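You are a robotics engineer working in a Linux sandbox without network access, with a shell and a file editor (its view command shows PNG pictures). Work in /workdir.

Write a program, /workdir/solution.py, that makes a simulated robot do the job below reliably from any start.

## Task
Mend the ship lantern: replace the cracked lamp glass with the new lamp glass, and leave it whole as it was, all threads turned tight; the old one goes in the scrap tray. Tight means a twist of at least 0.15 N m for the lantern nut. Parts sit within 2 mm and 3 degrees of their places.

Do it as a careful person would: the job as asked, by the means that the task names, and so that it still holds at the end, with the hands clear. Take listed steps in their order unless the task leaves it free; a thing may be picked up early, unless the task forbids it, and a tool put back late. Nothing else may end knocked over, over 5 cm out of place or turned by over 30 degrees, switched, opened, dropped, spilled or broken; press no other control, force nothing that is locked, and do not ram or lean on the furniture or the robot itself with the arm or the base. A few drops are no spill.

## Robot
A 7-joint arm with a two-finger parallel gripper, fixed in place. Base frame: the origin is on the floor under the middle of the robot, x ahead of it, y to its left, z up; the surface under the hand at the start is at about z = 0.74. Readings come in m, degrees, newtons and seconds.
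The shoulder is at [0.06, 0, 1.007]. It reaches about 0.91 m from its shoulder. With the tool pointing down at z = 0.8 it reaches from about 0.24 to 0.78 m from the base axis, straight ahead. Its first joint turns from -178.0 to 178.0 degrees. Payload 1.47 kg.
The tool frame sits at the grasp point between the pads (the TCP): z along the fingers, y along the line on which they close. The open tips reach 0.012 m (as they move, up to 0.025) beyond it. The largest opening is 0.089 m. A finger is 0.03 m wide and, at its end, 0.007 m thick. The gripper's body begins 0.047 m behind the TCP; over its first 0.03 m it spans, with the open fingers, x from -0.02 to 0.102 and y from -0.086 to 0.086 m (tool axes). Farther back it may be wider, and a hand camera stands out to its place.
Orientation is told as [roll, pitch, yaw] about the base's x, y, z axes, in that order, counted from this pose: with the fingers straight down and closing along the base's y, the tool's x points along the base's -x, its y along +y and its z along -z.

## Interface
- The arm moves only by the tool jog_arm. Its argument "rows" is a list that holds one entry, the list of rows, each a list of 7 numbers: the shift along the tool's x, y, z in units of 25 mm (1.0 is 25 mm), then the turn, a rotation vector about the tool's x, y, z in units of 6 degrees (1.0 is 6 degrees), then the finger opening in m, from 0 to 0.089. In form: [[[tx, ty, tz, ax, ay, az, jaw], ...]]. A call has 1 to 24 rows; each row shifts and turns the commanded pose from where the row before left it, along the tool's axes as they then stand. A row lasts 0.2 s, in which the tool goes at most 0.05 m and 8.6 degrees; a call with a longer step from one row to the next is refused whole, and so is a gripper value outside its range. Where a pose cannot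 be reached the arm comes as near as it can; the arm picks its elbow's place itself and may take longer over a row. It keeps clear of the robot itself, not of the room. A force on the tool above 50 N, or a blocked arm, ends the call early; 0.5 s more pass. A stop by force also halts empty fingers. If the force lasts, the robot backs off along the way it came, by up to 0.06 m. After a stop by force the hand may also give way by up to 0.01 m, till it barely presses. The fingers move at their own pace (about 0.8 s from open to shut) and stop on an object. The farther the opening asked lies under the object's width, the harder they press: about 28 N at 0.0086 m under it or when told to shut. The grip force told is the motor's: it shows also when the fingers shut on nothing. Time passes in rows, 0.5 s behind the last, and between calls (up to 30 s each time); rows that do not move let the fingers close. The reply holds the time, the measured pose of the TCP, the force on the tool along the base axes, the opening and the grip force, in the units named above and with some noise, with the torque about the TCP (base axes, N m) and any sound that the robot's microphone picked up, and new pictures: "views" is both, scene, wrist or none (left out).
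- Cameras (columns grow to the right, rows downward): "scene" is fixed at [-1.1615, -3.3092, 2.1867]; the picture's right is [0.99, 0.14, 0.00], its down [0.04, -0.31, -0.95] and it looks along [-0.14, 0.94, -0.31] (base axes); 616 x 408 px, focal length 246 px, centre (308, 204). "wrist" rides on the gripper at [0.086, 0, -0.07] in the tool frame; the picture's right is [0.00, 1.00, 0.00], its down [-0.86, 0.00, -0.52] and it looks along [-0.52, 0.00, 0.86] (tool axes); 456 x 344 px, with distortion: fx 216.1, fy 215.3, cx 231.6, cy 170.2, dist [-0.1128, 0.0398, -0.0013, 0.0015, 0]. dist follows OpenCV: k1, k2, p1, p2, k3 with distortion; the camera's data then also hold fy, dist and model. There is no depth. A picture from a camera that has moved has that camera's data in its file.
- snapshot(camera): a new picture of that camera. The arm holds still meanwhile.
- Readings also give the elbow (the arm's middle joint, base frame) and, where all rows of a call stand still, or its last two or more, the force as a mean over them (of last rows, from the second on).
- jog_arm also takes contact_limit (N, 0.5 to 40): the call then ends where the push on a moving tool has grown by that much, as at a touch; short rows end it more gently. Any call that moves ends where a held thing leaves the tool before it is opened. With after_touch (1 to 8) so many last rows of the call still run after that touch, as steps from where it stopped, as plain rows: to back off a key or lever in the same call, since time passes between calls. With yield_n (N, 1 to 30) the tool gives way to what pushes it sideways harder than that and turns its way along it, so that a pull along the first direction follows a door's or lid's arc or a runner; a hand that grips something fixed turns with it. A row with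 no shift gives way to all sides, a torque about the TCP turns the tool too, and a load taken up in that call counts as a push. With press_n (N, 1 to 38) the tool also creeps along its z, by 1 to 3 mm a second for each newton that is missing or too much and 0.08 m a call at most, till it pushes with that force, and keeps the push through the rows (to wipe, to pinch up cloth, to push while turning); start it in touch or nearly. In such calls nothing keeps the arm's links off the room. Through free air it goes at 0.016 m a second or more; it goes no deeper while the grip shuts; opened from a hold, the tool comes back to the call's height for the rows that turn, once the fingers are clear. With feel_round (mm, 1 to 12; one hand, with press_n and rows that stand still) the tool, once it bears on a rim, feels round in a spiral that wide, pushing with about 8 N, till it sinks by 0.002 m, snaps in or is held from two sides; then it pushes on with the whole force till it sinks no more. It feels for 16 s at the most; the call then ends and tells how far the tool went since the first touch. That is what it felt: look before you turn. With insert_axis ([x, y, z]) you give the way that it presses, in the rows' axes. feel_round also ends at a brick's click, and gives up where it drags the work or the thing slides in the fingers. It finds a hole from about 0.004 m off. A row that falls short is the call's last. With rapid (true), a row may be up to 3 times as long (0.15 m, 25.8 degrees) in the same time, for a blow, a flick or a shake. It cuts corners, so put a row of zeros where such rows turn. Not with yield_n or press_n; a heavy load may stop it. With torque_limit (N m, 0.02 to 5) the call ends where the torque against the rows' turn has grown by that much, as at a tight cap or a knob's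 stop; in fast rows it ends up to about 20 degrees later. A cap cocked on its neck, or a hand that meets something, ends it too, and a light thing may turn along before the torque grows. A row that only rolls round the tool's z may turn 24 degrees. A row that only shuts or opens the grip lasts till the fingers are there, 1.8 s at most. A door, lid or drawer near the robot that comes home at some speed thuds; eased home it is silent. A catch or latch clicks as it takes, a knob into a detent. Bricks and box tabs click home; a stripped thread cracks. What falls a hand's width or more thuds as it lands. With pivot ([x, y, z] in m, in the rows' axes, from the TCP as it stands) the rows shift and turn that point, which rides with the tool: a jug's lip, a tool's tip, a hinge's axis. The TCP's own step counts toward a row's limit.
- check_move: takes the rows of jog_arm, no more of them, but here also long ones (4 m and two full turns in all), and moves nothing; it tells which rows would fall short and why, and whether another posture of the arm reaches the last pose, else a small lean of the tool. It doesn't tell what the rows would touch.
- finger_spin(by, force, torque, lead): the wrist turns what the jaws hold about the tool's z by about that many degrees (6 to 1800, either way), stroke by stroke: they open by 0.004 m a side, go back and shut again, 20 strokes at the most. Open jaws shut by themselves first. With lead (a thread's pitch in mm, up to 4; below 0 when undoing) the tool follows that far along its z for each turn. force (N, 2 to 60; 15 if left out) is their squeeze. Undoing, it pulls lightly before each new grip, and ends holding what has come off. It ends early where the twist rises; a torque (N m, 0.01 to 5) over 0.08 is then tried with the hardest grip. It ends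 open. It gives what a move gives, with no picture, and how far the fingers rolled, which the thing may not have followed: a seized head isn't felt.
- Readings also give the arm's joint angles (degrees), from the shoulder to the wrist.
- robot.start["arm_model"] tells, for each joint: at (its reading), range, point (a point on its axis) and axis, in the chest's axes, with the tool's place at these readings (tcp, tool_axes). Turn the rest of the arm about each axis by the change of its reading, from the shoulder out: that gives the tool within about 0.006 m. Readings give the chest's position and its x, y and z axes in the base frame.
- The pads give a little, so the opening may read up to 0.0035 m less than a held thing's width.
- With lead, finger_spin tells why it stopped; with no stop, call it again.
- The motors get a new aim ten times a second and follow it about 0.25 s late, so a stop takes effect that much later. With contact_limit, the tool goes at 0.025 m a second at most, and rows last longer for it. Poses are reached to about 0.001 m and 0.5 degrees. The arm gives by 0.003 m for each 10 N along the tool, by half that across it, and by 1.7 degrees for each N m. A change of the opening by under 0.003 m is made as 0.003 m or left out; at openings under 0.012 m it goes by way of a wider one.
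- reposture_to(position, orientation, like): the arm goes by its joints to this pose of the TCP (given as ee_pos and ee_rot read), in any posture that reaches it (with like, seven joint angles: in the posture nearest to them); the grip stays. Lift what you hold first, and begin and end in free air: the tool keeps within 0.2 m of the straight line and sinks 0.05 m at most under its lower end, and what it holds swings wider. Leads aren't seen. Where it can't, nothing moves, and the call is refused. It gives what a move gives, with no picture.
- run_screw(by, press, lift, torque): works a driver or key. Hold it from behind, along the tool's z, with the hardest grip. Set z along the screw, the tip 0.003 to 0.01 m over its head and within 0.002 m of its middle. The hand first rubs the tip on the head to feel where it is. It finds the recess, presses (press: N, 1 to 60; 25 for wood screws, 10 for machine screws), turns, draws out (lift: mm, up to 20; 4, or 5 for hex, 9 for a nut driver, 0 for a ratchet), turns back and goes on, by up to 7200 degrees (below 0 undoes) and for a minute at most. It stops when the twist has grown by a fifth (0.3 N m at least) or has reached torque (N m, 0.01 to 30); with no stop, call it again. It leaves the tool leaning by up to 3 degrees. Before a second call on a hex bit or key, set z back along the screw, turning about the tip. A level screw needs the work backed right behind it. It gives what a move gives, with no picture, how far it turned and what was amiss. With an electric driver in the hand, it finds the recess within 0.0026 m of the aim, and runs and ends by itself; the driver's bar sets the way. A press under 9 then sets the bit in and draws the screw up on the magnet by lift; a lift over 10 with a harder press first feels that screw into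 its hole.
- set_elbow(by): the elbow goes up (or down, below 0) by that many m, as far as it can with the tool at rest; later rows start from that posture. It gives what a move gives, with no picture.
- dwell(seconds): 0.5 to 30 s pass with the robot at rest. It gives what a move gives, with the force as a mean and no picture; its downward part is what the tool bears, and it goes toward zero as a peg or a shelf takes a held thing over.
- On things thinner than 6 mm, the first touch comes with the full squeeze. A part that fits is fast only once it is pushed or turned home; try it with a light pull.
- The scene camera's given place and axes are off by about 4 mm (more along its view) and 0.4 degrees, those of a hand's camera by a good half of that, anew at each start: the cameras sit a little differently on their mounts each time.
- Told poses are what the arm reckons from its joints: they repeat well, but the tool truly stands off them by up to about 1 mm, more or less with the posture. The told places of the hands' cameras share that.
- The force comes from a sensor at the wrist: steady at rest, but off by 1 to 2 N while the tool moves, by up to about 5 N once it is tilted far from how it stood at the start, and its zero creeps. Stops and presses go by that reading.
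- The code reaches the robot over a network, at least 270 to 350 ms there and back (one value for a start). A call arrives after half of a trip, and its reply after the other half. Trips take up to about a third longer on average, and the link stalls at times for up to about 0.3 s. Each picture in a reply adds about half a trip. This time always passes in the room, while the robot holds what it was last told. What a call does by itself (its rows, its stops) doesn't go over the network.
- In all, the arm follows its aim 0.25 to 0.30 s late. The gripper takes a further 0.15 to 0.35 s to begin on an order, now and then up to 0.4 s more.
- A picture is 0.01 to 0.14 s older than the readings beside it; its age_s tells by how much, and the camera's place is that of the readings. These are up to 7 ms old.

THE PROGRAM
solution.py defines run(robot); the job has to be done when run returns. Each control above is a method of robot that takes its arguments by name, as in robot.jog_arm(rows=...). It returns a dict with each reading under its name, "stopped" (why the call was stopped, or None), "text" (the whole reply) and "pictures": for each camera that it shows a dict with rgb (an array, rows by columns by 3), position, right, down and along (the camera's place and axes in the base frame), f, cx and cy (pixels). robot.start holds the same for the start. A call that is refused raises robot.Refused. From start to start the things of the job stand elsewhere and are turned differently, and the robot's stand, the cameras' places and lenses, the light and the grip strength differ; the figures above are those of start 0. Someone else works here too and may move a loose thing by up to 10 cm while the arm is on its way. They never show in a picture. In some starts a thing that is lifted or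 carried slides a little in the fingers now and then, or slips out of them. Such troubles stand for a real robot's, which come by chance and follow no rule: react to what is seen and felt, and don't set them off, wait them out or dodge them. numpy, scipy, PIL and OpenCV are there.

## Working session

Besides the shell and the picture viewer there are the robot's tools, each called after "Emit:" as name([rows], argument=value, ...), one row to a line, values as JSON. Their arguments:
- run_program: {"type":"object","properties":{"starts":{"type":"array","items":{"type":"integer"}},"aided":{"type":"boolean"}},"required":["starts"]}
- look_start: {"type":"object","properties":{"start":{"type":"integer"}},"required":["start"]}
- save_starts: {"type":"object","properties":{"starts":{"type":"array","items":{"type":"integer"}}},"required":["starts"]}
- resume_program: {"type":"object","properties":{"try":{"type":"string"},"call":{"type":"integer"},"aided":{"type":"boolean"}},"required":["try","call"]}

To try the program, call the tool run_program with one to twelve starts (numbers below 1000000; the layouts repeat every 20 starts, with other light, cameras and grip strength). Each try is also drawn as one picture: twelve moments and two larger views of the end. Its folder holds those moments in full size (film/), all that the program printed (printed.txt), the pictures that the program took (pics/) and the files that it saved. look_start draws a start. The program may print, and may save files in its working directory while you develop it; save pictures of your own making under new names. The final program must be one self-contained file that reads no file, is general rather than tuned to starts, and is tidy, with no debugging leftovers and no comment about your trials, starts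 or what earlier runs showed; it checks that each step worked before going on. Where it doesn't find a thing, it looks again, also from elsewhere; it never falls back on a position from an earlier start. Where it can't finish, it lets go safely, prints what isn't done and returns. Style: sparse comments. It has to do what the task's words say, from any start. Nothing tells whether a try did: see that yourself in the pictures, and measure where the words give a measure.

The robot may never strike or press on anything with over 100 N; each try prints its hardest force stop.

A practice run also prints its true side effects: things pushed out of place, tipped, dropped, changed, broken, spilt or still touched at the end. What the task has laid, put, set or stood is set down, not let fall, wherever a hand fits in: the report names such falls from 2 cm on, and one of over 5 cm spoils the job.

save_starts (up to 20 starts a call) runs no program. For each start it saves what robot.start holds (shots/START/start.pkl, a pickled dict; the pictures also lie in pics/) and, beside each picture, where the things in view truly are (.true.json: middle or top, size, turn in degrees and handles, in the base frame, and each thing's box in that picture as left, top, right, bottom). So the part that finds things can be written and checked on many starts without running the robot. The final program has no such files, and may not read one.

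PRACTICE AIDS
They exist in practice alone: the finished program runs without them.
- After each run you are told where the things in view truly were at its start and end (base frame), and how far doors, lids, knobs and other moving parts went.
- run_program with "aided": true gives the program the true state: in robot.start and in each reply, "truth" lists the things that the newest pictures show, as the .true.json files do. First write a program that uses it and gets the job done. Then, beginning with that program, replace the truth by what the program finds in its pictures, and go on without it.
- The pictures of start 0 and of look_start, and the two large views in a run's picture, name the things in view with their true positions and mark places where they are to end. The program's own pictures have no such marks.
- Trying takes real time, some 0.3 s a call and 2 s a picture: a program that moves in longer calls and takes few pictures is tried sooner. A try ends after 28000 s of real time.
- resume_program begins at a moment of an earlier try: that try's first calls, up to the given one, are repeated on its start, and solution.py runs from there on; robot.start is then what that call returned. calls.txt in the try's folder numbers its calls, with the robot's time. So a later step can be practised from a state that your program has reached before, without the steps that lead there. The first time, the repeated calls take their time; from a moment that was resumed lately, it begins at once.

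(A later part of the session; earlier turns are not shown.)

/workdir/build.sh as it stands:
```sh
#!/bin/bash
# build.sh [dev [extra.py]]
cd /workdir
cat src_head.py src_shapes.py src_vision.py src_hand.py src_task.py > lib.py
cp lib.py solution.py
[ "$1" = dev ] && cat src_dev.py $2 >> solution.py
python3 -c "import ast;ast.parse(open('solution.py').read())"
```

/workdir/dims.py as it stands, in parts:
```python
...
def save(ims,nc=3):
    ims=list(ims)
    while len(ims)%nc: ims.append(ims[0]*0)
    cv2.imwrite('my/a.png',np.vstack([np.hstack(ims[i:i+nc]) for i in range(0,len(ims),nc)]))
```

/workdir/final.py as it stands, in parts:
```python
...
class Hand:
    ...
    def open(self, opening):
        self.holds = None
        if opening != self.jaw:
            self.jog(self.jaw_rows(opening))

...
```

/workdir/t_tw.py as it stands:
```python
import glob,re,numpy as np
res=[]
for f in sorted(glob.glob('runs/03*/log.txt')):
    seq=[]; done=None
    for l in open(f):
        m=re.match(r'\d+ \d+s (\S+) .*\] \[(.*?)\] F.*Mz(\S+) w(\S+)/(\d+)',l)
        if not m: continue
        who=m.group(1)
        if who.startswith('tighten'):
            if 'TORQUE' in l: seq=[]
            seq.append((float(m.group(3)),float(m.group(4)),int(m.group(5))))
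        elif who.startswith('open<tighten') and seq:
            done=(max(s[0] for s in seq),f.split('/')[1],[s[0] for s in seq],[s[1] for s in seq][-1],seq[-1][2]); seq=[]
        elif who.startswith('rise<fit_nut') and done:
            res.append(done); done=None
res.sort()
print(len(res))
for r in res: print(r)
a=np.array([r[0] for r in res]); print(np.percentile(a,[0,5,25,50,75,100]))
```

Emit:
run_program(starts=[324,326,328,331,332,333,335,337,345,350,354,340])

```text
start 324: the program ran to its end; ended at 681 s after 273 calls; force stops 0; side effects: none; picture: runs/031_start324/film.png
truly, at the start (base frame, m): ship lantern middle [0.475, -0.515, 0.799], turned -109.0 degrees; new lamp glass middle [0.657, -0.368, 0.777], turned 59.0 degrees; lantern hood middle [0.475, -0.515, 0.86], turned -109.0 degrees; lantern nut middle [0.493, -0.465, 0.851], turned -109.0 degrees; lantern nut middle [0.457, -0.565, 0.851], turned -109.0 degrees; cracked lamp glass middle [0.475, -0.515, 0.801], turned -109.0 degrees; scrap tray top [0.237, -0.67, 0.744], turned -156.0 degrees; scrap tray middle [0.237, -0.67, 0.754], turned -156.0 degrees
truly, at the end (base frame, m): ship lantern middle [0.475, -0.515, 0.799], turned -110.0 degrees; new lamp glass middle [0.476, -0.515, 0.801], turned -23.0 degrees; lantern hood middle [0.476, -0.515, 0.86], turned -110.0 degrees; lantern nut middle [0.493, -0.465, 0.851], turned 122.0 degrees; lantern nut middle [0.457, -0.565, 0.851], turned -162.0 degrees; cracked lamp glass middle [0.233, -0.66, 0.781], turned -76.0 degrees; scrap tray top [0.237, -0.67, 0.744], turned -156.0 degrees; scrap tray middle [0.237, -0.67, 0.754], turned -156.0 degrees
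JOB DONE at 680.9

start 326: the program ran to its end; ended at 672 s after 275 calls; force stops 0; side effects: none; picture: runs/031_start326/film.png
truly, at the start (base frame, m): ship lantern middle [0.469, -0.531, 0.799], turned -161.0 degrees; new lamp glass middle [0.655, -0.332, 0.777], turned 36.0 degrees; lantern hood middle [0.469, -0.531, 0.86], turned -161.0 degrees; lantern nut middle [0.519, -0.514, 0.851], turned -161.0 degrees; lantern nut middle [0.418, -0.548, 0.851], turned -161.0 degrees; cracked lamp glass middle [0.469, -0.531, 0.801], turned -161.0 degrees; scrap tray top [0.26, -0.625, 0.744], turned -117.0 degrees; scrap tray middle [0.26, -0.625, 0.754], turned -117.0 degrees
truly, at the end (base frame, m): ship lantern middle [0.469, -0.531, 0.799], turned -161.0 degrees; new lamp glass middle [0.469, -0.532, 0.801], turned 83.0 degrees; lantern hood middle [0.469, -0.531, 0.86], turned -161.0 degrees; lantern nut middle [0.519, -0.514, 0.851], turned 19.0 degrees; lantern nut middle [0.419, -0.549, 0.851], turned 103.0 degrees; cracked lamp glass middle [0.256, -0.614, 0.781], turned 108.0 degrees; scrap tray top [0.26, -0.625, 0.744], turned -117.0 degrees; scrap tray middle [0.26, -0.625, 0.754], turned -117.0 degrees
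JOB DONE at 671.9

start 328: the program ran to its end; ended at 677 s after 279 calls; force stops 0; side effects: none; picture: runs/031_start328/film.png
truly, at the start (base frame, m): ship lantern middle [0.421, -0.539, 0.799], turned -134.0 degrees; new lamp glass middle [0.633, -0.361, 0.777], turned 40.0 degrees; lantern hood middle [0.421, -0.539, 0.86], turned -134.0 degrees; lantern nut middle [0.458, -0.501, 0.851], turned -134.0 degrees; cracked lamp glass middle [0.421, -0.539, 0.801], turned -134.0 degrees; scrap tray top [0.208, -0.712, 0.744], turned -124.0 degrees
truly, at the end (base frame, m): ship lantern middle [0.42, -0.539, 0.799], turned -134.0 degrees; new lamp glass middle [0.42, -0.54, 0.801], turned -65.0 degrees; lantern hood middle [0.421, -0.54, 0.86], turned -134.0 degrees; lantern nut middle [0.457, -0.501, 0.851], turned 71.0 degrees; lantern nut middle [0.383, -0.577, 0.851], turned 129.0 degrees; cracked lamp glass middle [0.206, -0.699, 0.781], turned -78.0 degrees; scrap tray top [0.208, -0.712, 0.744], turned -124.0 degrees; scrap tray middle [0.208, -0.712, 0.754], turned -124.0 degrees
JOB DONE at 676.5

start 331: the program ran to its end; ended at 665 s after 269 calls; force stops 0; side effects: none; picture: runs/031_start331/film.png
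truly, at the start (base frame, m): ship lantern middle [0.467, -0.536, 0.799], turned -147.0 degrees; new lamp glass middle [0.628, -0.291, 0.777], turned 33.0 degrees; lantern hood middle [0.467, -0.536, 0.86], turned -147.0 degrees; lantern nut middle [0.511, -0.507, 0.851], turned -147.0 degrees; lantern nut middle [0.422, -0.565, 0.851], turned -147.0 degrees; cracked lamp glass middle [0.467, -0.536, 0.801], turned -147.0 degrees; scrap tray top [0.289, -0.717, 0.744], turned -142.0 degrees
truly, at the end (base frame, m): ship lantern middle [0.467, -0.537, 0.799], turned -147.0 degrees; new lamp glass middle [0.466, -0.537, 0.801], turned 96.0 degrees; lantern hood middle [0.466, -0.537, 0.86], turned -147.0 degrees; lantern nut middle [0.511, -0.508, 0.851], turned 59.0 degrees; lantern nut middle [0.422, -0.566, 0.851], turned 117.0 degrees; cracked lamp glass middle [0.287, -0.705, 0.781], turned 108.0 degrees; scrap tray top [0.289, -0.717, 0.744], turned -142.0 degrees; scrap tray middle [0.289, -0.717, 0.754], turned -142.0 degrees
SLID cracked glass call 110 [-1.6 -0.2 -1.1] 3.7
JOB DONE at 664.5

start 332: the program ran to its end; ended at 666 s after 271 calls; force stops 0; side effects: none; picture: runs/031_start332/film.png
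truly, at the start (base frame, m): ship lantern middle [0.447, -0.551, 0.799], turned -127.0 degrees; new lamp glass middle [0.587, -0.349, 0.777], turned 77.0 degrees; lantern hood middle [0.447, -0.551, 0.86], turned -127.0 degrees; lantern nut middle [0.478, -0.509, 0.851], turned -127.0 degrees; lantern nut middle [0.415, -0.594, 0.851], turned -127.0 degrees; cracked lamp glass middle [0.447, -0.551, 0.801], turned -127.0 degrees; scrap tray top [0.269, -0.628, 0.744], turned -108.0 degrees; scrap tray middle [0.269, -0.628, 0.754], turned -108.0 degrees
truly, at the end (base frame, m): ship lantern middle [0.446, -0.552, 0.799], turned -126.0 degrees; new lamp glass middle [0.447, -0.552, 0.801], turned -19.0 degrees; lantern hood middle [0.447, -0.552, 0.86], turned -126.0 degrees; lantern nut middle [0.478, -0.509, 0.851], turned 77.0 degrees; lantern nut middle [0.415, -0.594, 0.851], turned 154.0 degrees; cracked lamp glass middle [0.265, -0.616, 0.781], turned -72.0 degrees; scrap tray top [0.269, -0.628, 0.744], turned -108.0 degrees; scrap tray middle [0.269, -0.628, 0.754], turned -108.0 degrees
SLID nut call 73 [-0.   0.3 -0.3] 2.4
JOB DONE at 666.1

start 333: the program ran to its end; ended at 692 s after 274 calls; force stops 0; side effects: none; picture: runs/031_start333/film.png
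truly, at the start (base frame, m): ship lantern middle [0.419, -0.533, 0.799], turned -147.0 degrees; new lamp glass middle [0.639, -0.32, 0.777], turned 24.0 degrees; lantern hood middle [0.419, -0.533, 0.86], turned -147.0 degrees; lantern nut middle [0.463, -0.504, 0.851], turned -147.0 degrees; lantern nut middle [0.375, -0.562, 0.851], turned -147.0 degrees; cracked lamp glass middle [0.419, -0.533, 0.801], turned -147.0 degrees; scrap tray top [0.315, -0.727, 0.744], turned -135.0 degrees
truly, at the end (base frame, m): ship lantern middle [0.419, -0.533, 0.799], turned -147.0 degrees; new lamp glass middle [0.419, -0.533, 0.801], turned 92.0 degrees; lantern hood middle [0.42, -0.533, 0.86], turned -147.0 degrees; lantern nut middle [0.463, -0.504, 0.851], turned 35.0 degrees; lantern nut middle [0.375, -0.562, 0.851], turned 114.0 degrees; cracked lamp glass middle [0.312, -0.716, 0.781], turned 110.0 degrees; scrap tray top [0.315, -0.727, 0.744], turned -135.0 degrees; scrap tray middle [0.315, -0.727, 0.754], turned -135.0 degrees
JOB DONE at 692.0

start 335: the program ran to its end; ended at 712 s after 301 calls; force stops 0; side effects: none; picture: runs/031_start335/film.png
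truly, at the start (base frame, m): ship lantern middle [0.445, -0.536, 0.799], turned -160.0 degrees; new lamp glass middle [0.623, -0.298, 0.777], turned 17.0 degrees; lantern hood middle [0.445, -0.536, 0.86], turned -160.0 degrees; cracked lamp glass middle [0.445, -0.536, 0.801], turned -160.0 degrees; scrap tray top [0.306, -0.734, 0.744], turned -131.0 degrees
truly, at the end (base frame, m): ship lantern middle [0.444, -0.536, 0.799], turned -159.0 degrees; new lamp glass middle [0.444, -0.536, 0.801], turned 62.0 degrees; lantern hood middle [0.444, -0.536, 0.86], turned -159.0 degrees; lantern nut middle [0.494, -0.517, 0.851], turned 29.0 degrees; lantern nut middle [0.395, -0.555, 0.851], turned 104.0 degrees; cracked lamp glass middle [0.304, -0.721, 0.781], turned 109.0 degrees; scrap tray top [0.306, -0.734, 0.744], turned -131.0 degrees; scrap tray middle [0.306, -0.734, 0.754], turned -131.0 degrees
JOB DONE at 712.4

start 337: the program ran to its end; ended at 688 s after 280 calls; force stops 0; side effects: none; picture: runs/031_start337/film.png
truly, at the start (base frame, m): ship lantern middle [0.48, -0.513, 0.799], turned -140.0 degrees; new lamp glass middle [0.636, -0.294, 0.777], turned 38.0 degrees; lantern hood middle [0.48, -0.513, 0.86], turned -140.0 degrees; cracked lamp glass middle [0.48, -0.513, 0.801], turned -140.0 degrees; scrap tray top [0.249, -0.667, 0.744], turned -172.0 degrees
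truly, at the end (base frame, m): ship lantern middle [0.48, -0.513, 0.799], turned -139.0 degrees; new lamp glass middle [0.481, -0.513, 0.801], turned -71.0 degrees; lantern hood middle [0.481, -0.513, 0.86], turned -139.0 degrees; lantern nut middle [0.52, -0.479, 0.851], turned 61.0 degrees; lantern nut middle [0.44, -0.548, 0.851], turned 122.0 degrees; cracked lamp glass middle [0.245, -0.656, 0.781], turned -75.0 degrees; scrap tray top [0.249, -0.667, 0.744], turned -172.0 degrees; scrap tray middle [0.249, -0.667, 0.754], turned -172.0 degrees
JOB DONE at 687.5

start 345: the program ran to its end; ended at 662 s after 269 calls; force stops 0; side effects: none; picture: runs/031_start345/film.png
truly, at the start (base frame, m): ship lantern middle [0.43, -0.568, 0.799], turned -159.0 degrees; new lamp glass middle [0.602, -0.319, 0.777], turned 55.0 degrees; lantern hood middle [0.43, -0.568, 0.86], turned -159.0 degrees; lantern nut middle [0.479, -0.549, 0.851], turned -159.0 degrees; lantern nut middle [0.38, -0.587, 0.851], turned -159.0 degrees; cracked lamp glass middle [0.43, -0.568, 0.801], turned -159.0 degrees; scrap tray top [0.238, -0.717, 0.744], turned -115.0 degrees
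truly, at the end (base frame, m): ship lantern middle [0.429, -0.569, 0.799], turned -157.0 degrees; new lamp glass middle [0.43, -0.569, 0.801], turned 105.0 degrees; lantern hood middle [0.429, -0.569, 0.86], turned -157.0 degrees; lantern nut middle [0.478, -0.548, 0.851], turned 49.0 degrees; lantern nut middle [0.381, -0.589, 0.851], turned 107.0 degrees; cracked lamp glass middle [0.236, -0.706, 0.781], turned 104.0 degrees; scrap tray top [0.238, -0.717, 0.744], turned -115.0 degrees; scrap tray middle [0.238, -0.717, 0.754], turned -115.0 degrees
JOB DONE at 661.9

start 350: the program ran to its end; ended at 693 s after 275 calls; force stops 0; side effects: none; picture: runs/031_start350/film.png
truly, at the start (base frame, m): ship lantern middle [0.463, -0.523, 0.799], turned -143.0 degrees; new lamp glass middle [0.595, -0.297, 0.777], turned 11.0 degrees; lantern hood middle [0.463, -0.523, 0.86], turned -143.0 degrees; lantern nut middle [0.505, -0.491, 0.851], turned -143.0 degrees; lantern nut middle [0.42, -0.554, 0.851], turned -143.0 degrees; cracked lamp glass middle [0.463, -0.523, 0.801], turned -143.0 degrees; scrap tray top [0.257, -0.654, 0.744], turned -142.0 degrees
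truly, at the end (base frame, m): ship lantern middle [0.463, -0.523, 0.799], turned -143.0 degrees; new lamp glass middle [0.463, -0.523, 0.801], turned 79.0 degrees; lantern hood middle [0.463, -0.523, 0.86], turned -143.0 degrees; lantern nut middle [0.505, -0.491, 0.851], turned 62.0 degrees; lantern nut middle [0.42, -0.555, 0.851], turned 119.0 degrees; cracked lamp glass middle [0.255, -0.642, 0.781], turned 107.0 degrees; scrap tray top [0.257, -0.654, 0.744], turned -142.0 degrees; scrap tray middle [0.257, -0.654, 0.754], turned -142.0 degrees
JOB DONE at 693.2

start 354: the program ran to its end; ended at 651 s after 269 calls; force stops 0; side effects: none; picture: runs/031_start354/film.png
truly, at the start (base frame, m): ship lantern middle [0.431, -0.525, 0.799], turned -138.0 degrees; new lamp glass middle [0.608, -0.365, 0.777], turned 18.0 degrees; lantern hood middle [0.431, -0.525, 0.86], turned -138.0 degrees; lantern nut middle [0.47, -0.49, 0.851], turned -138.0 degrees; lantern nut middle [0.392, -0.561, 0.851], turned -138.0 degrees; cracked lamp glass middle [0.431, -0.525, 0.801], turned -138.0 degrees; scrap tray top [0.25, -0.675, 0.744], turned -159.0 degrees
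truly, at the end (base frame, m): ship lantern middle [0.431, -0.525, 0.799], turned -138.0 degrees; new lamp glass middle [0.431, -0.525, 0.801], turned -89.0 degrees; lantern hood middle [0.432, -0.526, 0.86], turned -138.0 degrees; lantern nut middle [0.47, -0.489, 0.851], turned 64.0 degrees; lantern nut middle [0.392, -0.561, 0.851], turned 125.0 degrees; cracked lamp glass middle [0.244, -0.665, 0.781], turned -75.0 degrees; scrap tray top [0.25, -0.675, 0.744], turned -159.0 degrees; scrap tray middle [0.25, -0.675, 0.754], turned -159.0 degrees
JOB DONE at 650.9

start 340: the program ran to its end; ended at 689 s after 272 calls; force stops 0; side effects: none; picture: runs/031_start340/film.png
truly, at the start (base frame, m): ship lantern middle [0.413, -0.539, 0.799], turned -143.0 degrees; new lamp glass middle [0.646, -0.327, 0.777], turned 20.0 degrees; lantern hood middle [0.413, -0.539, 0.86], turned -143.0 degrees; lantern nut middle [0.455, -0.508, 0.851], turned -143.0 degrees; lantern nut middle [0.37, -0.571, 0.851], turned -143.0 degrees; cracked lamp glass middle [0.413, -0.539, 0.801], turned -143.0 degrees; scrap tray top [0.238, -0.691, 0.744], turned -141.0 degrees
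truly, at the end (base frame, m): ship lantern middle [0.413, -0.539, 0.799], turned -144.0 degrees; new lamp glass middle [0.413, -0.539, 0.801], turned -94.0 degrees; lantern hood middle [0.413, -0.54, 0.86], turned -144.0 degrees; lantern nut middle [0.456, -0.507, 0.851], turned 61.0 degrees; lantern nut middle [0.37, -0.57, 0.851], turned 120.0 degrees; cracked lamp glass middle [0.236, -0.68, 0.781], turned -75.0 degrees; scrap tray top [0.238, -0.691, 0.744], turned -141.0 degrees; scrap tray middle [0.238, -0.691, 0.754], turned -141.0 degrees
JOB DONE at 688.7
```

```bash
cd /workdir && sed -i "s#runs/03\*/log.txt#runs/031*/log.txt#" t_tw.py && python3 t_tw.py; ./build.sh; tail -5 solution.py; grep -n "#" solution.py | head -20
```

```text
24
(0.23, '031_start345', [-0.16, 0.11, 0.17, 0.19, 0.23], 0.0232, 28)
(0.24, '031_start345', [-0.01, 0.24], 0.0248, 28)
(0.27, '031_start333', [-0.11, 0.08, 0.17, 0.19, 0.27], 0.0232, 27)
(0.27, '031_start350', [-0.09, 0.17, 0.17, 0.25, 0.27], 0.0231, 28)
(0.28, '031_start324', [-0.08, 0.14, 0.19, 0.27, 0.28], 0.0232, 28)
(0.28, '031_start328', [-0.1, 0.14, 0.2, 0.19, 0.28], 0.0232, 29)
(0.28, '031_start331', [-0.14, 0.18, 0.18, 0.28], 0.0232, 28)
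(0.28, '031_start331', [-0.09, 0.15, 0.16, 0.16, 0.27, 0.28], 0.0232, 28)
(0.29, '031_start333', [-0.08, 0.05, 0.09, 0.12, 0.19, 0.24, 0.25, 0.29], 0.0232, 27)
(0.29, '031_start354', [0.05, 0.29], 0.0238, 28)
(0.3, '031_start340', [-0.05, 0.12, 0.16, 0.21, 0.3], 0.0233, 28)
(0.31, '031_start328', [-0.06, 0.25, 0.25, 0.2, 0.19, 0.16, 0.15, 0.09, 0.06, 0.02, -0.01, -0.07, 0.16, 0.31], 0.0232, 28)
(0.32, '031_start335', [-0.08, 0.14, 0.19, 0.26, 0.32], 0.0232, 28)
(0.32, '031_start340', [-0.14, 0.16, 0.16, 0.22, 0.32], 0.0233, 28)
(0.32, '031_start350', [-0.09, 0.12, 0.19, 0.18, 0.25, 0.32], 0.0231, 28)
(0.33, '031_start326', [-0.11, 0.16, 0.19, 0.26, 0.28, 0.33], 0.0231, 28)
(0.33, '031_start326', [-0.09, 0.18, 0.22, 0.25, 0.33], 0.0231, 28)
(0.33, '031_start332', [-0.09, 0.1, 0.14, 0.19, 0.28, 0.28, 0.33], 0.0231, 28)
(0.33, '031_start337', [-0.14, 0.11, 0.18, 0.22, 0.25, 0.33], 0.0232, 28)
(0.34, '031_start324', [-0.09, 0.16, 0.17, 0.23, 0.26, 0.34], 0.0232, 28)
(0.34, '031_start335', [-0.09, 0.18, 0.18, 0.27, 0.26, 0.34], 0.0232, 28)
(0.34, '031_start354', [-0.08, 0.15, 0.2, 0.23, 0.27, 0.34], 0.023, 28)
(0.35, '031_start332', [-0.08, 0.15, 0.16, 0.23, 0.28, 0.35], 0.0231, 28)
(0.38, '031_start337', [-0.11, 0.14, 0.15, 0.22, 0.26, 0.27, 0.38], 0.0232, 28)
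[0.23   0.2445 0.28   0.315  0.33   0.38  ]
    try:
        repair.work()
    except Exception as trouble:
        repair.give_up()
        print(f"stopped because {trouble}", *repair.left_undone(), sep="; ")
533:        # The arm takes shifts in whole tenths of a millimetre.
```

```bash
cd /workdir && grep -E "tighten|swing_back<fit_nut|rise<fit_nut" runs/031_start345/log.txt | awk '{for(i=1;i<=NF;i++) if($i ~ /^Mz/) print $1,$3,$i,$(i+1)}' | tr '\n' ';' | fold -w 220
```

```text
187 swing_back<fit_nut Mz-0.05 w0.0345/0;189 swing_back<fit_nut Mz-0.04 w0.0345/0;191 swing_back<fit_nut Mz-0.05 w0.0345/0;193 swing_back<fit_nut Mz-0.05 w0.0345/0;195 swing_back<fit_nut Mz-0.04 w0.0345/0;197 swing_back<
fit_nut Mz-0.05 w0.0345/0;198 tighten<fit_nut Mz-0.04 w0.0345/0;199 tighten<fit_nut Mz-0.06 w0.0232/28;200 tighten<fit_nut Mz-0.02 w0.0232/28;201 tighten<fit_nut Mz-0.01 w0.0232/28;202 open<tighten<fit_nut Mz-0.05 w0.035
2/0;203 tighten<fit_nut Mz-0.05 w0.0352/0;204 roll_to<tighten<fit_nut Mz-0.05 w0.0352/0;205 tighten<fit_nut Mz-0.06 w0.0240/28;206 tighten<fit_nut Mz-0.16 w0.0232/28;207 tighten<fit_nut Mz0.11 w0.0232/28;208 tighten<fit_
nut Mz0.17 w0.0232/28;209 tighten<fit_nut Mz0.19 w0.0232/28;210 tighten<fit_nut Mz0.23 w0.0232/28;211 open<tighten<fit_nut Mz-0.05 w0.0345/0;212 rise<fit_nut Mz-0.05 w0.0345/0;241 swing_back<fit_nut Mz-0.05 w0.0348/0;243
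 swing_back<fit_nut Mz-0.05 w0.0348/0;245 swing_back<fit_nut Mz-0.05 w0.0348/0;247 swing_back<fit_nut Mz-0.06 w0.0348/0;249 swing_back<fit_nut Mz-0.03 w0.0348/0;251 swing_back<fit_nut Mz-0.05 w0.0348/0;252 tighten<fit_nu
t Mz-0.05 w0.0348/0;253 tighten<fit_nut Mz-0.05 w0.0248/28;254 tighten<fit_nut Mz-0.06 w0.0248/28;255 tighten<fit_nut Mz-0.08 w0.0248/28;256 open<tighten<fit_nut Mz-0.04 w0.0348/0;257 tighten<fit_nut Mz-0.04 w0.0348/0;25
8 roll_to<tighten<fit_nut Mz-0.04 w0.0348/0;259 tighten<fit_nut Mz-0.04 w0.0248/28;260 tighten<fit_nut Mz-0.01 w0.0248/28;261 tighten<fit_nut Mz0.24 w0.0248/28;262 open<tighten<fit_nut Mz-0.04 w0.0348/0;263 rise<fit_nut 
Mz-0.05 w0.0348/0;
```

Emit:
run_program(starts=[400,401,402,403,404,405,406,407,408,409,410,411])

```text
start 400: the program ran to its end; ended at 920 s after 381 calls; force stops 0; side effects: none; picture: runs/032_start400/film.png
truly, at the start (base frame, m): ship lantern middle [0.413, -0.539, 0.799], turned -143.0 degrees; new lamp glass middle [0.646, -0.327, 0.777], turned 20.0 degrees; lantern hood middle [0.413, -0.539, 0.86], turned -143.0 degrees; lantern nut middle [0.455, -0.508, 0.851], turned -143.0 degrees; lantern nut middle [0.37, -0.571, 0.851], turned -143.0 degrees; cracked lamp glass middle [0.413, -0.539, 0.801], turned -143.0 degrees; scrap tray top [0.238, -0.691, 0.744], turned -141.0 degrees
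truly, at the end (base frame, m): ship lantern middle [0.414, -0.54, 0.799], turned -144.0 degrees; new lamp glass middle [0.413, -0.54, 0.801], turned -96.0 degrees; lantern hood middle [0.414, -0.54, 0.86], turned -144.0 degrees; lantern nut middle [0.457, -0.509, 0.851], turned 61.0 degrees; lantern nut middle [0.371, -0.57, 0.851], turned -152.0 degrees; cracked lamp glass middle [0.235, -0.678, 0.781], turned -75.0 degrees; scrap tray top [0.238, -0.691, 0.744], turned -141.0 degrees; scrap tray middle [0.238, -0.691, 0.754], turned -141.0 degrees
it slipped out of the fingers; trying again

start 401: the program ran to its end; ended at 694 s after 287 calls; force stops 0; side effects: none; picture: runs/032_start401/film.png
truly, at the start (base frame, m): ship lantern middle [0.459, -0.513, 0.799], turned -151.0 degrees; new lamp glass middle [0.592, -0.326, 0.777], turned 22.0 degrees; lantern hood middle [0.459, -0.513, 0.86], turned -151.0 degrees; lantern nut middle [0.505, -0.488, 0.851], turned -151.0 degrees; lantern nut middle [0.412, -0.539, 0.851], turned -151.0 degrees; cracked lamp glass middle [0.459, -0.513, 0.801], turned -151.0 degrees; scrap tray top [0.26, -0.7, 0.744], turned -98.0 degrees
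truly, at the end (base frame, m): ship lantern middle [0.459, -0.514, 0.799], turned -150.0 degrees; new lamp glass middle [0.46, -0.514, 0.801], turned 82.0 degrees; lantern hood middle [0.459, -0.514, 0.86], turned -150.0 degrees; lantern nut middle [0.505, -0.488, 0.851], turned 53.0 degrees; lantern nut middle [0.413, -0.541, 0.851], turned 112.0 degrees; cracked lamp glass middle [0.258, -0.688, 0.781], turned 106.0 degrees; scrap tray top [0.26, -0.7, 0.744], turned -98.0 degrees; scrap tray middle [0.26, -0.7, 0.754], turned -98.0 degrees

start 402: the program ran to its end; ended at 671 s after 273 calls; force stops 0; side effects: none; picture: runs/032_start402/film.png
truly, at the start (base frame, m): ship lantern middle [0.411, -0.546, 0.799], turned -130.0 degrees; new lamp glass middle [0.557, -0.338, 0.777], turned 64.0 degrees; lantern hood middle [0.411, -0.546, 0.86], turned -130.0 degrees; lantern nut middle [0.377, -0.586, 0.851], turned -130.0 degrees; cracked lamp glass middle [0.411, -0.546, 0.801], turned -130.0 degrees; scrap tray top [0.314, -0.705, 0.744], turned -151.0 degrees
truly, at the end (base frame, m): ship lantern middle [0.412, -0.546, 0.799], turned -130.0 degrees; new lamp glass middle [0.412, -0.546, 0.801], turned -36.0 degrees; lantern hood middle [0.412, -0.546, 0.86], turned -130.0 degrees; lantern nut middle [0.446, -0.505, 0.851], turned 73.0 degrees; lantern nut middle [0.377, -0.586, 0.851], turned 147.0 degrees; cracked lamp glass middle [0.309, -0.694, 0.781], turned -71.0 degrees; scrap tray top [0.314, -0.705, 0.744], turned -151.0 degrees; scrap tray middle [0.314, -0.705, 0.754], turned -151.0 degrees

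start 403: the program ran to its end; ended at 662 s after 272 calls; force stops 0; side effects: none; picture: runs/032_start403/film.png
truly, at the start (base frame, m): ship lantern middle [0.436, -0.564, 0.799], turned -113.0 degrees; new lamp glass middle [0.603, -0.371, 0.777], turned 43.0 degrees; lantern hood middle [0.436, -0.564, 0.86], turned -113.0 degrees; lantern nut middle [0.457, -0.515, 0.851], turned -113.0 degrees; lantern nut middle [0.416, -0.613, 0.851], turned -113.0 degrees; cracked lamp glass middle [0.436, -0.564, 0.801], turned -113.0 degrees; scrap tray top [0.271, -0.756, 0.744], turned -127.0 degrees
truly, at the end (base frame, m): ship lantern middle [0.436, -0.564, 0.799], turned -113.0 degrees; new lamp glass middle [0.436, -0.564, 0.801], turned -40.0 degrees; lantern hood middle [0.436, -0.565, 0.86], turned -114.0 degrees; lantern nut middle [0.457, -0.516, 0.851], turned 122.0 degrees; lantern nut middle [0.415, -0.613, 0.851], turned -166.0 degrees; cracked lamp glass middle [0.267, -0.744, 0.781], turned -75.0 degrees; scrap tray top [0.271, -0.756, 0.744], turned -127.0 degrees; scrap tray middle [0.271, -0.756, 0.754], turned -127.0 degrees

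start 404: the program ran to its end; ended at 714 s after 291 calls; force stops 0; side effects: none; picture: runs/032_start404/film.png
truly, at the start (base frame, m): ship lantern middle [0.475, -0.515, 0.799], turned -109.0 degrees; new lamp glass middle [0.657, -0.368, 0.777], turned 59.0 degrees; lantern hood middle [0.475, -0.515, 0.86], turned -109.0 degrees; lantern nut middle [0.493, -0.465, 0.851], turned -109.0 degrees; lantern nut middle [0.457, -0.565, 0.851], turned -109.0 degrees; cracked lamp glass middle [0.475, -0.515, 0.801], turned -109.0 degrees; scrap tray top [0.237, -0.67, 0.744], turned -156.0 degrees
truly, at the end (base frame, m): ship lantern middle [0.475, -0.515, 0.799], turned -109.0 degrees; new lamp glass middle [0.474, -0.515, 0.801], turned -25.0 degrees; lantern hood middle [0.475, -0.515, 0.86], turned -110.0 degrees; lantern nut middle [0.493, -0.465, 0.851], turned 120.0 degrees; lantern nut middle [0.457, -0.565, 0.851], turned -164.0 degrees; cracked lamp glass middle [0.23, -0.658, 0.781], turned -76.0 degrees; scrap tray top [0.237, -0.67, 0.744], turned -156.0 degrees; scrap tray middle [0.237, -0.67, 0.754], turned -156.0 degrees
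it slipped out of the fingers; trying again

start 405: the program ran to its end; ended at 661 s after 268 calls; force stops 0; side effects: none; picture: runs/032_start405/film.png
truly, at the start (base frame, m): ship lantern middle [0.43, -0.568, 0.799], turned -159.0 degrees; new lamp glass middle [0.602, -0.319, 0.777], turned 55.0 degrees; lantern hood middle [0.43, -0.568, 0.86], turned -159.0 degrees; lantern nut middle [0.479, -0.549, 0.851], turned -159.0 degrees; lantern nut middle [0.38, -0.587, 0.851], turned -159.0 degrees; cracked lamp glass middle [0.43, -0.568, 0.801], turned -159.0 degrees; scrap tray top [0.238, -0.717, 0.744], turned -115.0 degrees
truly, at the end (base frame, m): ship lantern middle [0.43, -0.568, 0.799], turned -158.0 degrees; new lamp glass middle [0.43, -0.568, 0.801], turned 115.0 degrees; lantern hood middle [0.431, -0.568, 0.86], turned -159.0 degrees; lantern nut middle [0.479, -0.549, 0.851], turned 32.0 degrees; lantern nut middle [0.381, -0.588, 0.851], turned 104.0 degrees; cracked lamp glass middle [0.236, -0.706, 0.781], turned 104.0 degrees; scrap tray top [0.238, -0.717, 0.744], turned -115.0 degrees; scrap tray middle [0.238, -0.717, 0.754], turned -115.0 degrees

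start 406: the program ran to its end; ended at 660 s after 271 calls; force stops 0; side effects: none; picture: runs/032_start406/film.png
truly, at the start (base frame, m): ship lantern middle [0.469, -0.531, 0.799], turned -161.0 degrees; new lamp glass middle [0.655, -0.332, 0.777], turned 36.0 degrees; lantern hood middle [0.469, -0.531, 0.86], turned -161.0 degrees; cracked lamp glass middle [0.469, -0.531, 0.801], turned -161.0 degrees; scrap tray top [0.26, -0.625, 0.744], turned -117.0 degrees
truly, at the end (base frame, m): ship lantern middle [0.469, -0.531, 0.799], turned -160.0 degrees; new lamp glass middle [0.469, -0.531, 0.801], turned 92.0 degrees; lantern hood middle [0.468, -0.531, 0.86], turned -160.0 degrees; lantern nut middle [0.519, -0.514, 0.851], turned 19.0 degrees; lantern nut middle [0.419, -0.549, 0.851], turned 100.0 degrees; cracked lamp glass middle [0.257, -0.614, 0.781], turned 108.0 degrees; scrap tray top [0.26, -0.625, 0.744], turned -117.0 degrees; scrap tray middle [0.26, -0.625, 0.754], turned -117.0 degrees

start 407: the program ran to its end; ended at 702 s after 273 calls; force stops 0; side effects: none; picture: runs/032_start407/film.png
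truly, at the start (base frame, m): ship lantern middle [0.473, -0.519, 0.799], turned -159.0 degrees; new lamp glass middle [0.657, -0.325, 0.777], turned 55.0 degrees; lantern hood middle [0.473, -0.519, 0.86], turned -159.0 degrees; lantern nut middle [0.522, -0.499, 0.851], turned -159.0 degrees; lantern nut middle [0.424, -0.538, 0.851], turned -159.0 degrees; cracked lamp glass middle [0.473, -0.519, 0.801], turned -159.0 degrees; scrap tray top [0.31, -0.734, 0.744], turned -154.0 degrees
truly, at the end (base frame, m): ship lantern middle [0.473, -0.519, 0.799], turned -158.0 degrees; new lamp glass middle [0.473, -0.519, 0.801], turned 111.0 degrees; lantern hood middle [0.473, -0.518, 0.86], turned -158.0 degrees; lantern nut middle [0.522, -0.499, 0.851], turned 22.0 degrees; lantern nut middle [0.424, -0.539, 0.851], turned 105.0 degrees; cracked lamp glass middle [0.304, -0.724, 0.781], turned 109.0 degrees; scrap tray top [0.31, -0.734, 0.744], turned -154.0 degrees; scrap tray middle [0.31, -0.734, 0.754], turned -154.0 degrees

start 408: the program ran to its end; ended at 707 s after 294 calls; force stops 0; side effects: none; picture: runs/032_start408/film.png
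truly, at the start (base frame, m): ship lantern middle [0.421, -0.539, 0.799], turned -134.0 degrees; new lamp glass middle [0.633, -0.361, 0.777], turned 40.0 degrees; lantern hood middle [0.421, -0.539, 0.86], turned -134.0 degrees; lantern nut middle [0.458, -0.501, 0.851], turned -134.0 degrees; cracked lamp glass middle [0.421, -0.539, 0.801], turned -134.0 degrees; scrap tray top [0.208, -0.712, 0.744], turned -124.0 degrees
truly, at the end (base frame, m): ship lantern middle [0.421, -0.539, 0.799], turned -134.0 degrees; new lamp glass middle [0.42, -0.54, 0.801], turned -64.0 degrees; lantern hood middle [0.421, -0.54, 0.86], turned -135.0 degrees; lantern nut middle [0.458, -0.501, 0.851], turned 67.0 degrees; lantern nut middle [0.383, -0.577, 0.851], turned 128.0 degrees; cracked lamp glass middle [0.206, -0.7, 0.781], turned -78.0 degrees; scrap tray top [0.208, -0.712, 0.744], turned -124.0 degrees; scrap tray middle [0.208, -0.712, 0.754], turned -124.0 degrees

start 409: the program ran to its end; ended at 650 s after 271 calls; force stops 0; side effects: none; picture: runs/032_start409/film.png
truly, at the start (base frame, m): ship lantern middle [0.423, -0.567, 0.799], turned -167.0 degrees; new lamp glass middle [0.606, -0.371, 0.777], turned 50.0 degrees; lantern hood middle [0.423, -0.567, 0.86], turned -167.0 degrees; lantern nut middle [0.475, -0.555, 0.851], turned -167.0 degrees; cracked lamp glass middle [0.423, -0.567, 0.801], turned -167.0 degrees; scrap tray top [0.293, -0.761, 0.744], turned -122.0 degrees
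truly, at the end (base frame, m): ship lantern middle [0.423, -0.567, 0.799], turned -167.0 degrees; new lamp glass middle [0.423, -0.567, 0.801], turned 101.0 degrees; lantern hood middle [0.423, -0.566, 0.86], turned -167.0 degrees; lantern nut middle [0.475, -0.555, 0.851], turned 10.0 degrees; lantern nut middle [0.372, -0.579, 0.851], turned 84.0 degrees; cracked lamp glass middle [0.289, -0.748, 0.781], turned 107.0 degrees; scrap tray top [0.293, -0.761, 0.744], turned -122.0 degrees; scrap tray middle [0.293, -0.761, 0.754], turned -122.0 degrees

start 410: the program ran to its end; ended at 677 s after 271 calls; force stops 0; side effects: none; picture: runs/032_start410/film.png
truly, at the start (base frame, m): ship lantern middle [0.463, -0.523, 0.799], turned -143.0 degrees; new lamp glass middle [0.595, -0.297, 0.777], turned 11.0 degrees; lantern hood middle [0.463, -0.523, 0.86], turned -143.0 degrees; lantern nut middle [0.505, -0.491, 0.851], turned -143.0 degrees; lantern nut middle [0.42, -0.554, 0.851], turned -143.0 degrees; cracked lamp glass middle [0.463, -0.523, 0.801], turned -143.0 degrees; scrap tray top [0.257, -0.654, 0.744], turned -142.0 degrees
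truly, at the end (base frame, m): ship lantern middle [0.463, -0.523, 0.799], turned -144.0 degrees; new lamp glass middle [0.463, -0.524, 0.801], turned 76.0 degrees; lantern hood middle [0.463, -0.524, 0.86], turned -144.0 degrees; lantern nut middle [0.505, -0.491, 0.851], turned 62.0 degrees; lantern nut middle [0.42, -0.554, 0.851], turned 116.0 degrees; cracked lamp glass middle [0.25, -0.644, 0.781], turned 107.0 degrees; scrap tray top [0.257, -0.654, 0.744], turned -142.0 degrees; scrap tray middle [0.257, -0.654, 0.754], turned -142.0 degrees

start 411: the program ran to its end; ended at 689 s after 277 calls; force stops 0; side effects: none; picture: runs/032_start411/film.png
truly, at the start (base frame, m): ship lantern middle [0.467, -0.536, 0.799], turned -147.0 degrees; new lamp glass middle [0.628, -0.291, 0.777], turned 33.0 degrees; lantern hood middle [0.467, -0.536, 0.86], turned -147.0 degrees; lantern nut middle [0.511, -0.507, 0.851], turned -147.0 degrees; lantern nut middle [0.422, -0.565, 0.851], turned -147.0 degrees; cracked lamp glass middle [0.467, -0.536, 0.801], turned -147.0 degrees; scrap tray top [0.289, -0.717, 0.744], turned -142.0 degrees
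truly, at the end (base frame, m): ship lantern middle [0.466, -0.536, 0.799], turned -147.0 degrees; new lamp glass middle [0.465, -0.536, 0.801], turned 96.0 degrees; lantern hood middle [0.466, -0.536, 0.86], turned -147.0 degrees; lantern nut middle [0.51, -0.507, 0.851], turned -150.0 degrees; lantern nut middle [0.421, -0.565, 0.851], turned 116.0 degrees; cracked lamp glass middle [0.285, -0.703, 0.781], turned 112.0 degrees; scrap tray top [0.289, -0.717, 0.744], turned -142.0 degrees; scrap tray middle [0.289, -0.717, 0.754], turned -142.0 degrees
it slipped out of the fingers; trying again
```

```bash
cd /workdir && cp final.py v3/final_v3.py && cp solution.py final.py && mkdir -p v4 && cp src_*.py v4/ && python3 - <<'E'
from PIL import Image, ImageDraw
import glob
ds=sorted(glob.glob('runs/032_*'))
W=Image.new('RGB',(4*456,3*344))
for i,d in enumerate(ds):
    p=sorted(glob.glob(d+'/pics/*wrist.png'))
    im=Image.open(p[-1]).convert('RGB'); ImageDraw.Draw(im).text((5,5),d[-3:],fill=(255,255,0))
    W.paste(im,((i%4)*456,(i//4)*344))
W.save('my/end032.png')
for s in ('400','404','411'):
    p=sorted(glob.glob(f'runs/032_start{s}/pics/*wrist.png')); print(s,len(p))
    n=len(p); cols=12; rows=(n+cols-1)//cols
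    W=Image.new('RGB',(cols*171,rows*129))
    for i,f in enumerate(p):
        im=Image.open(f).convert('RGB').resize((171,129)); ImageDraw.Draw(im).text((2,2),str(i),fill=(255,255,0)); W.paste(im,((i%cols)*171,(i//cols)*129))
    W.save(f'my/all{s}.png')
E
```

```text
400 70
404 54
411 53
```

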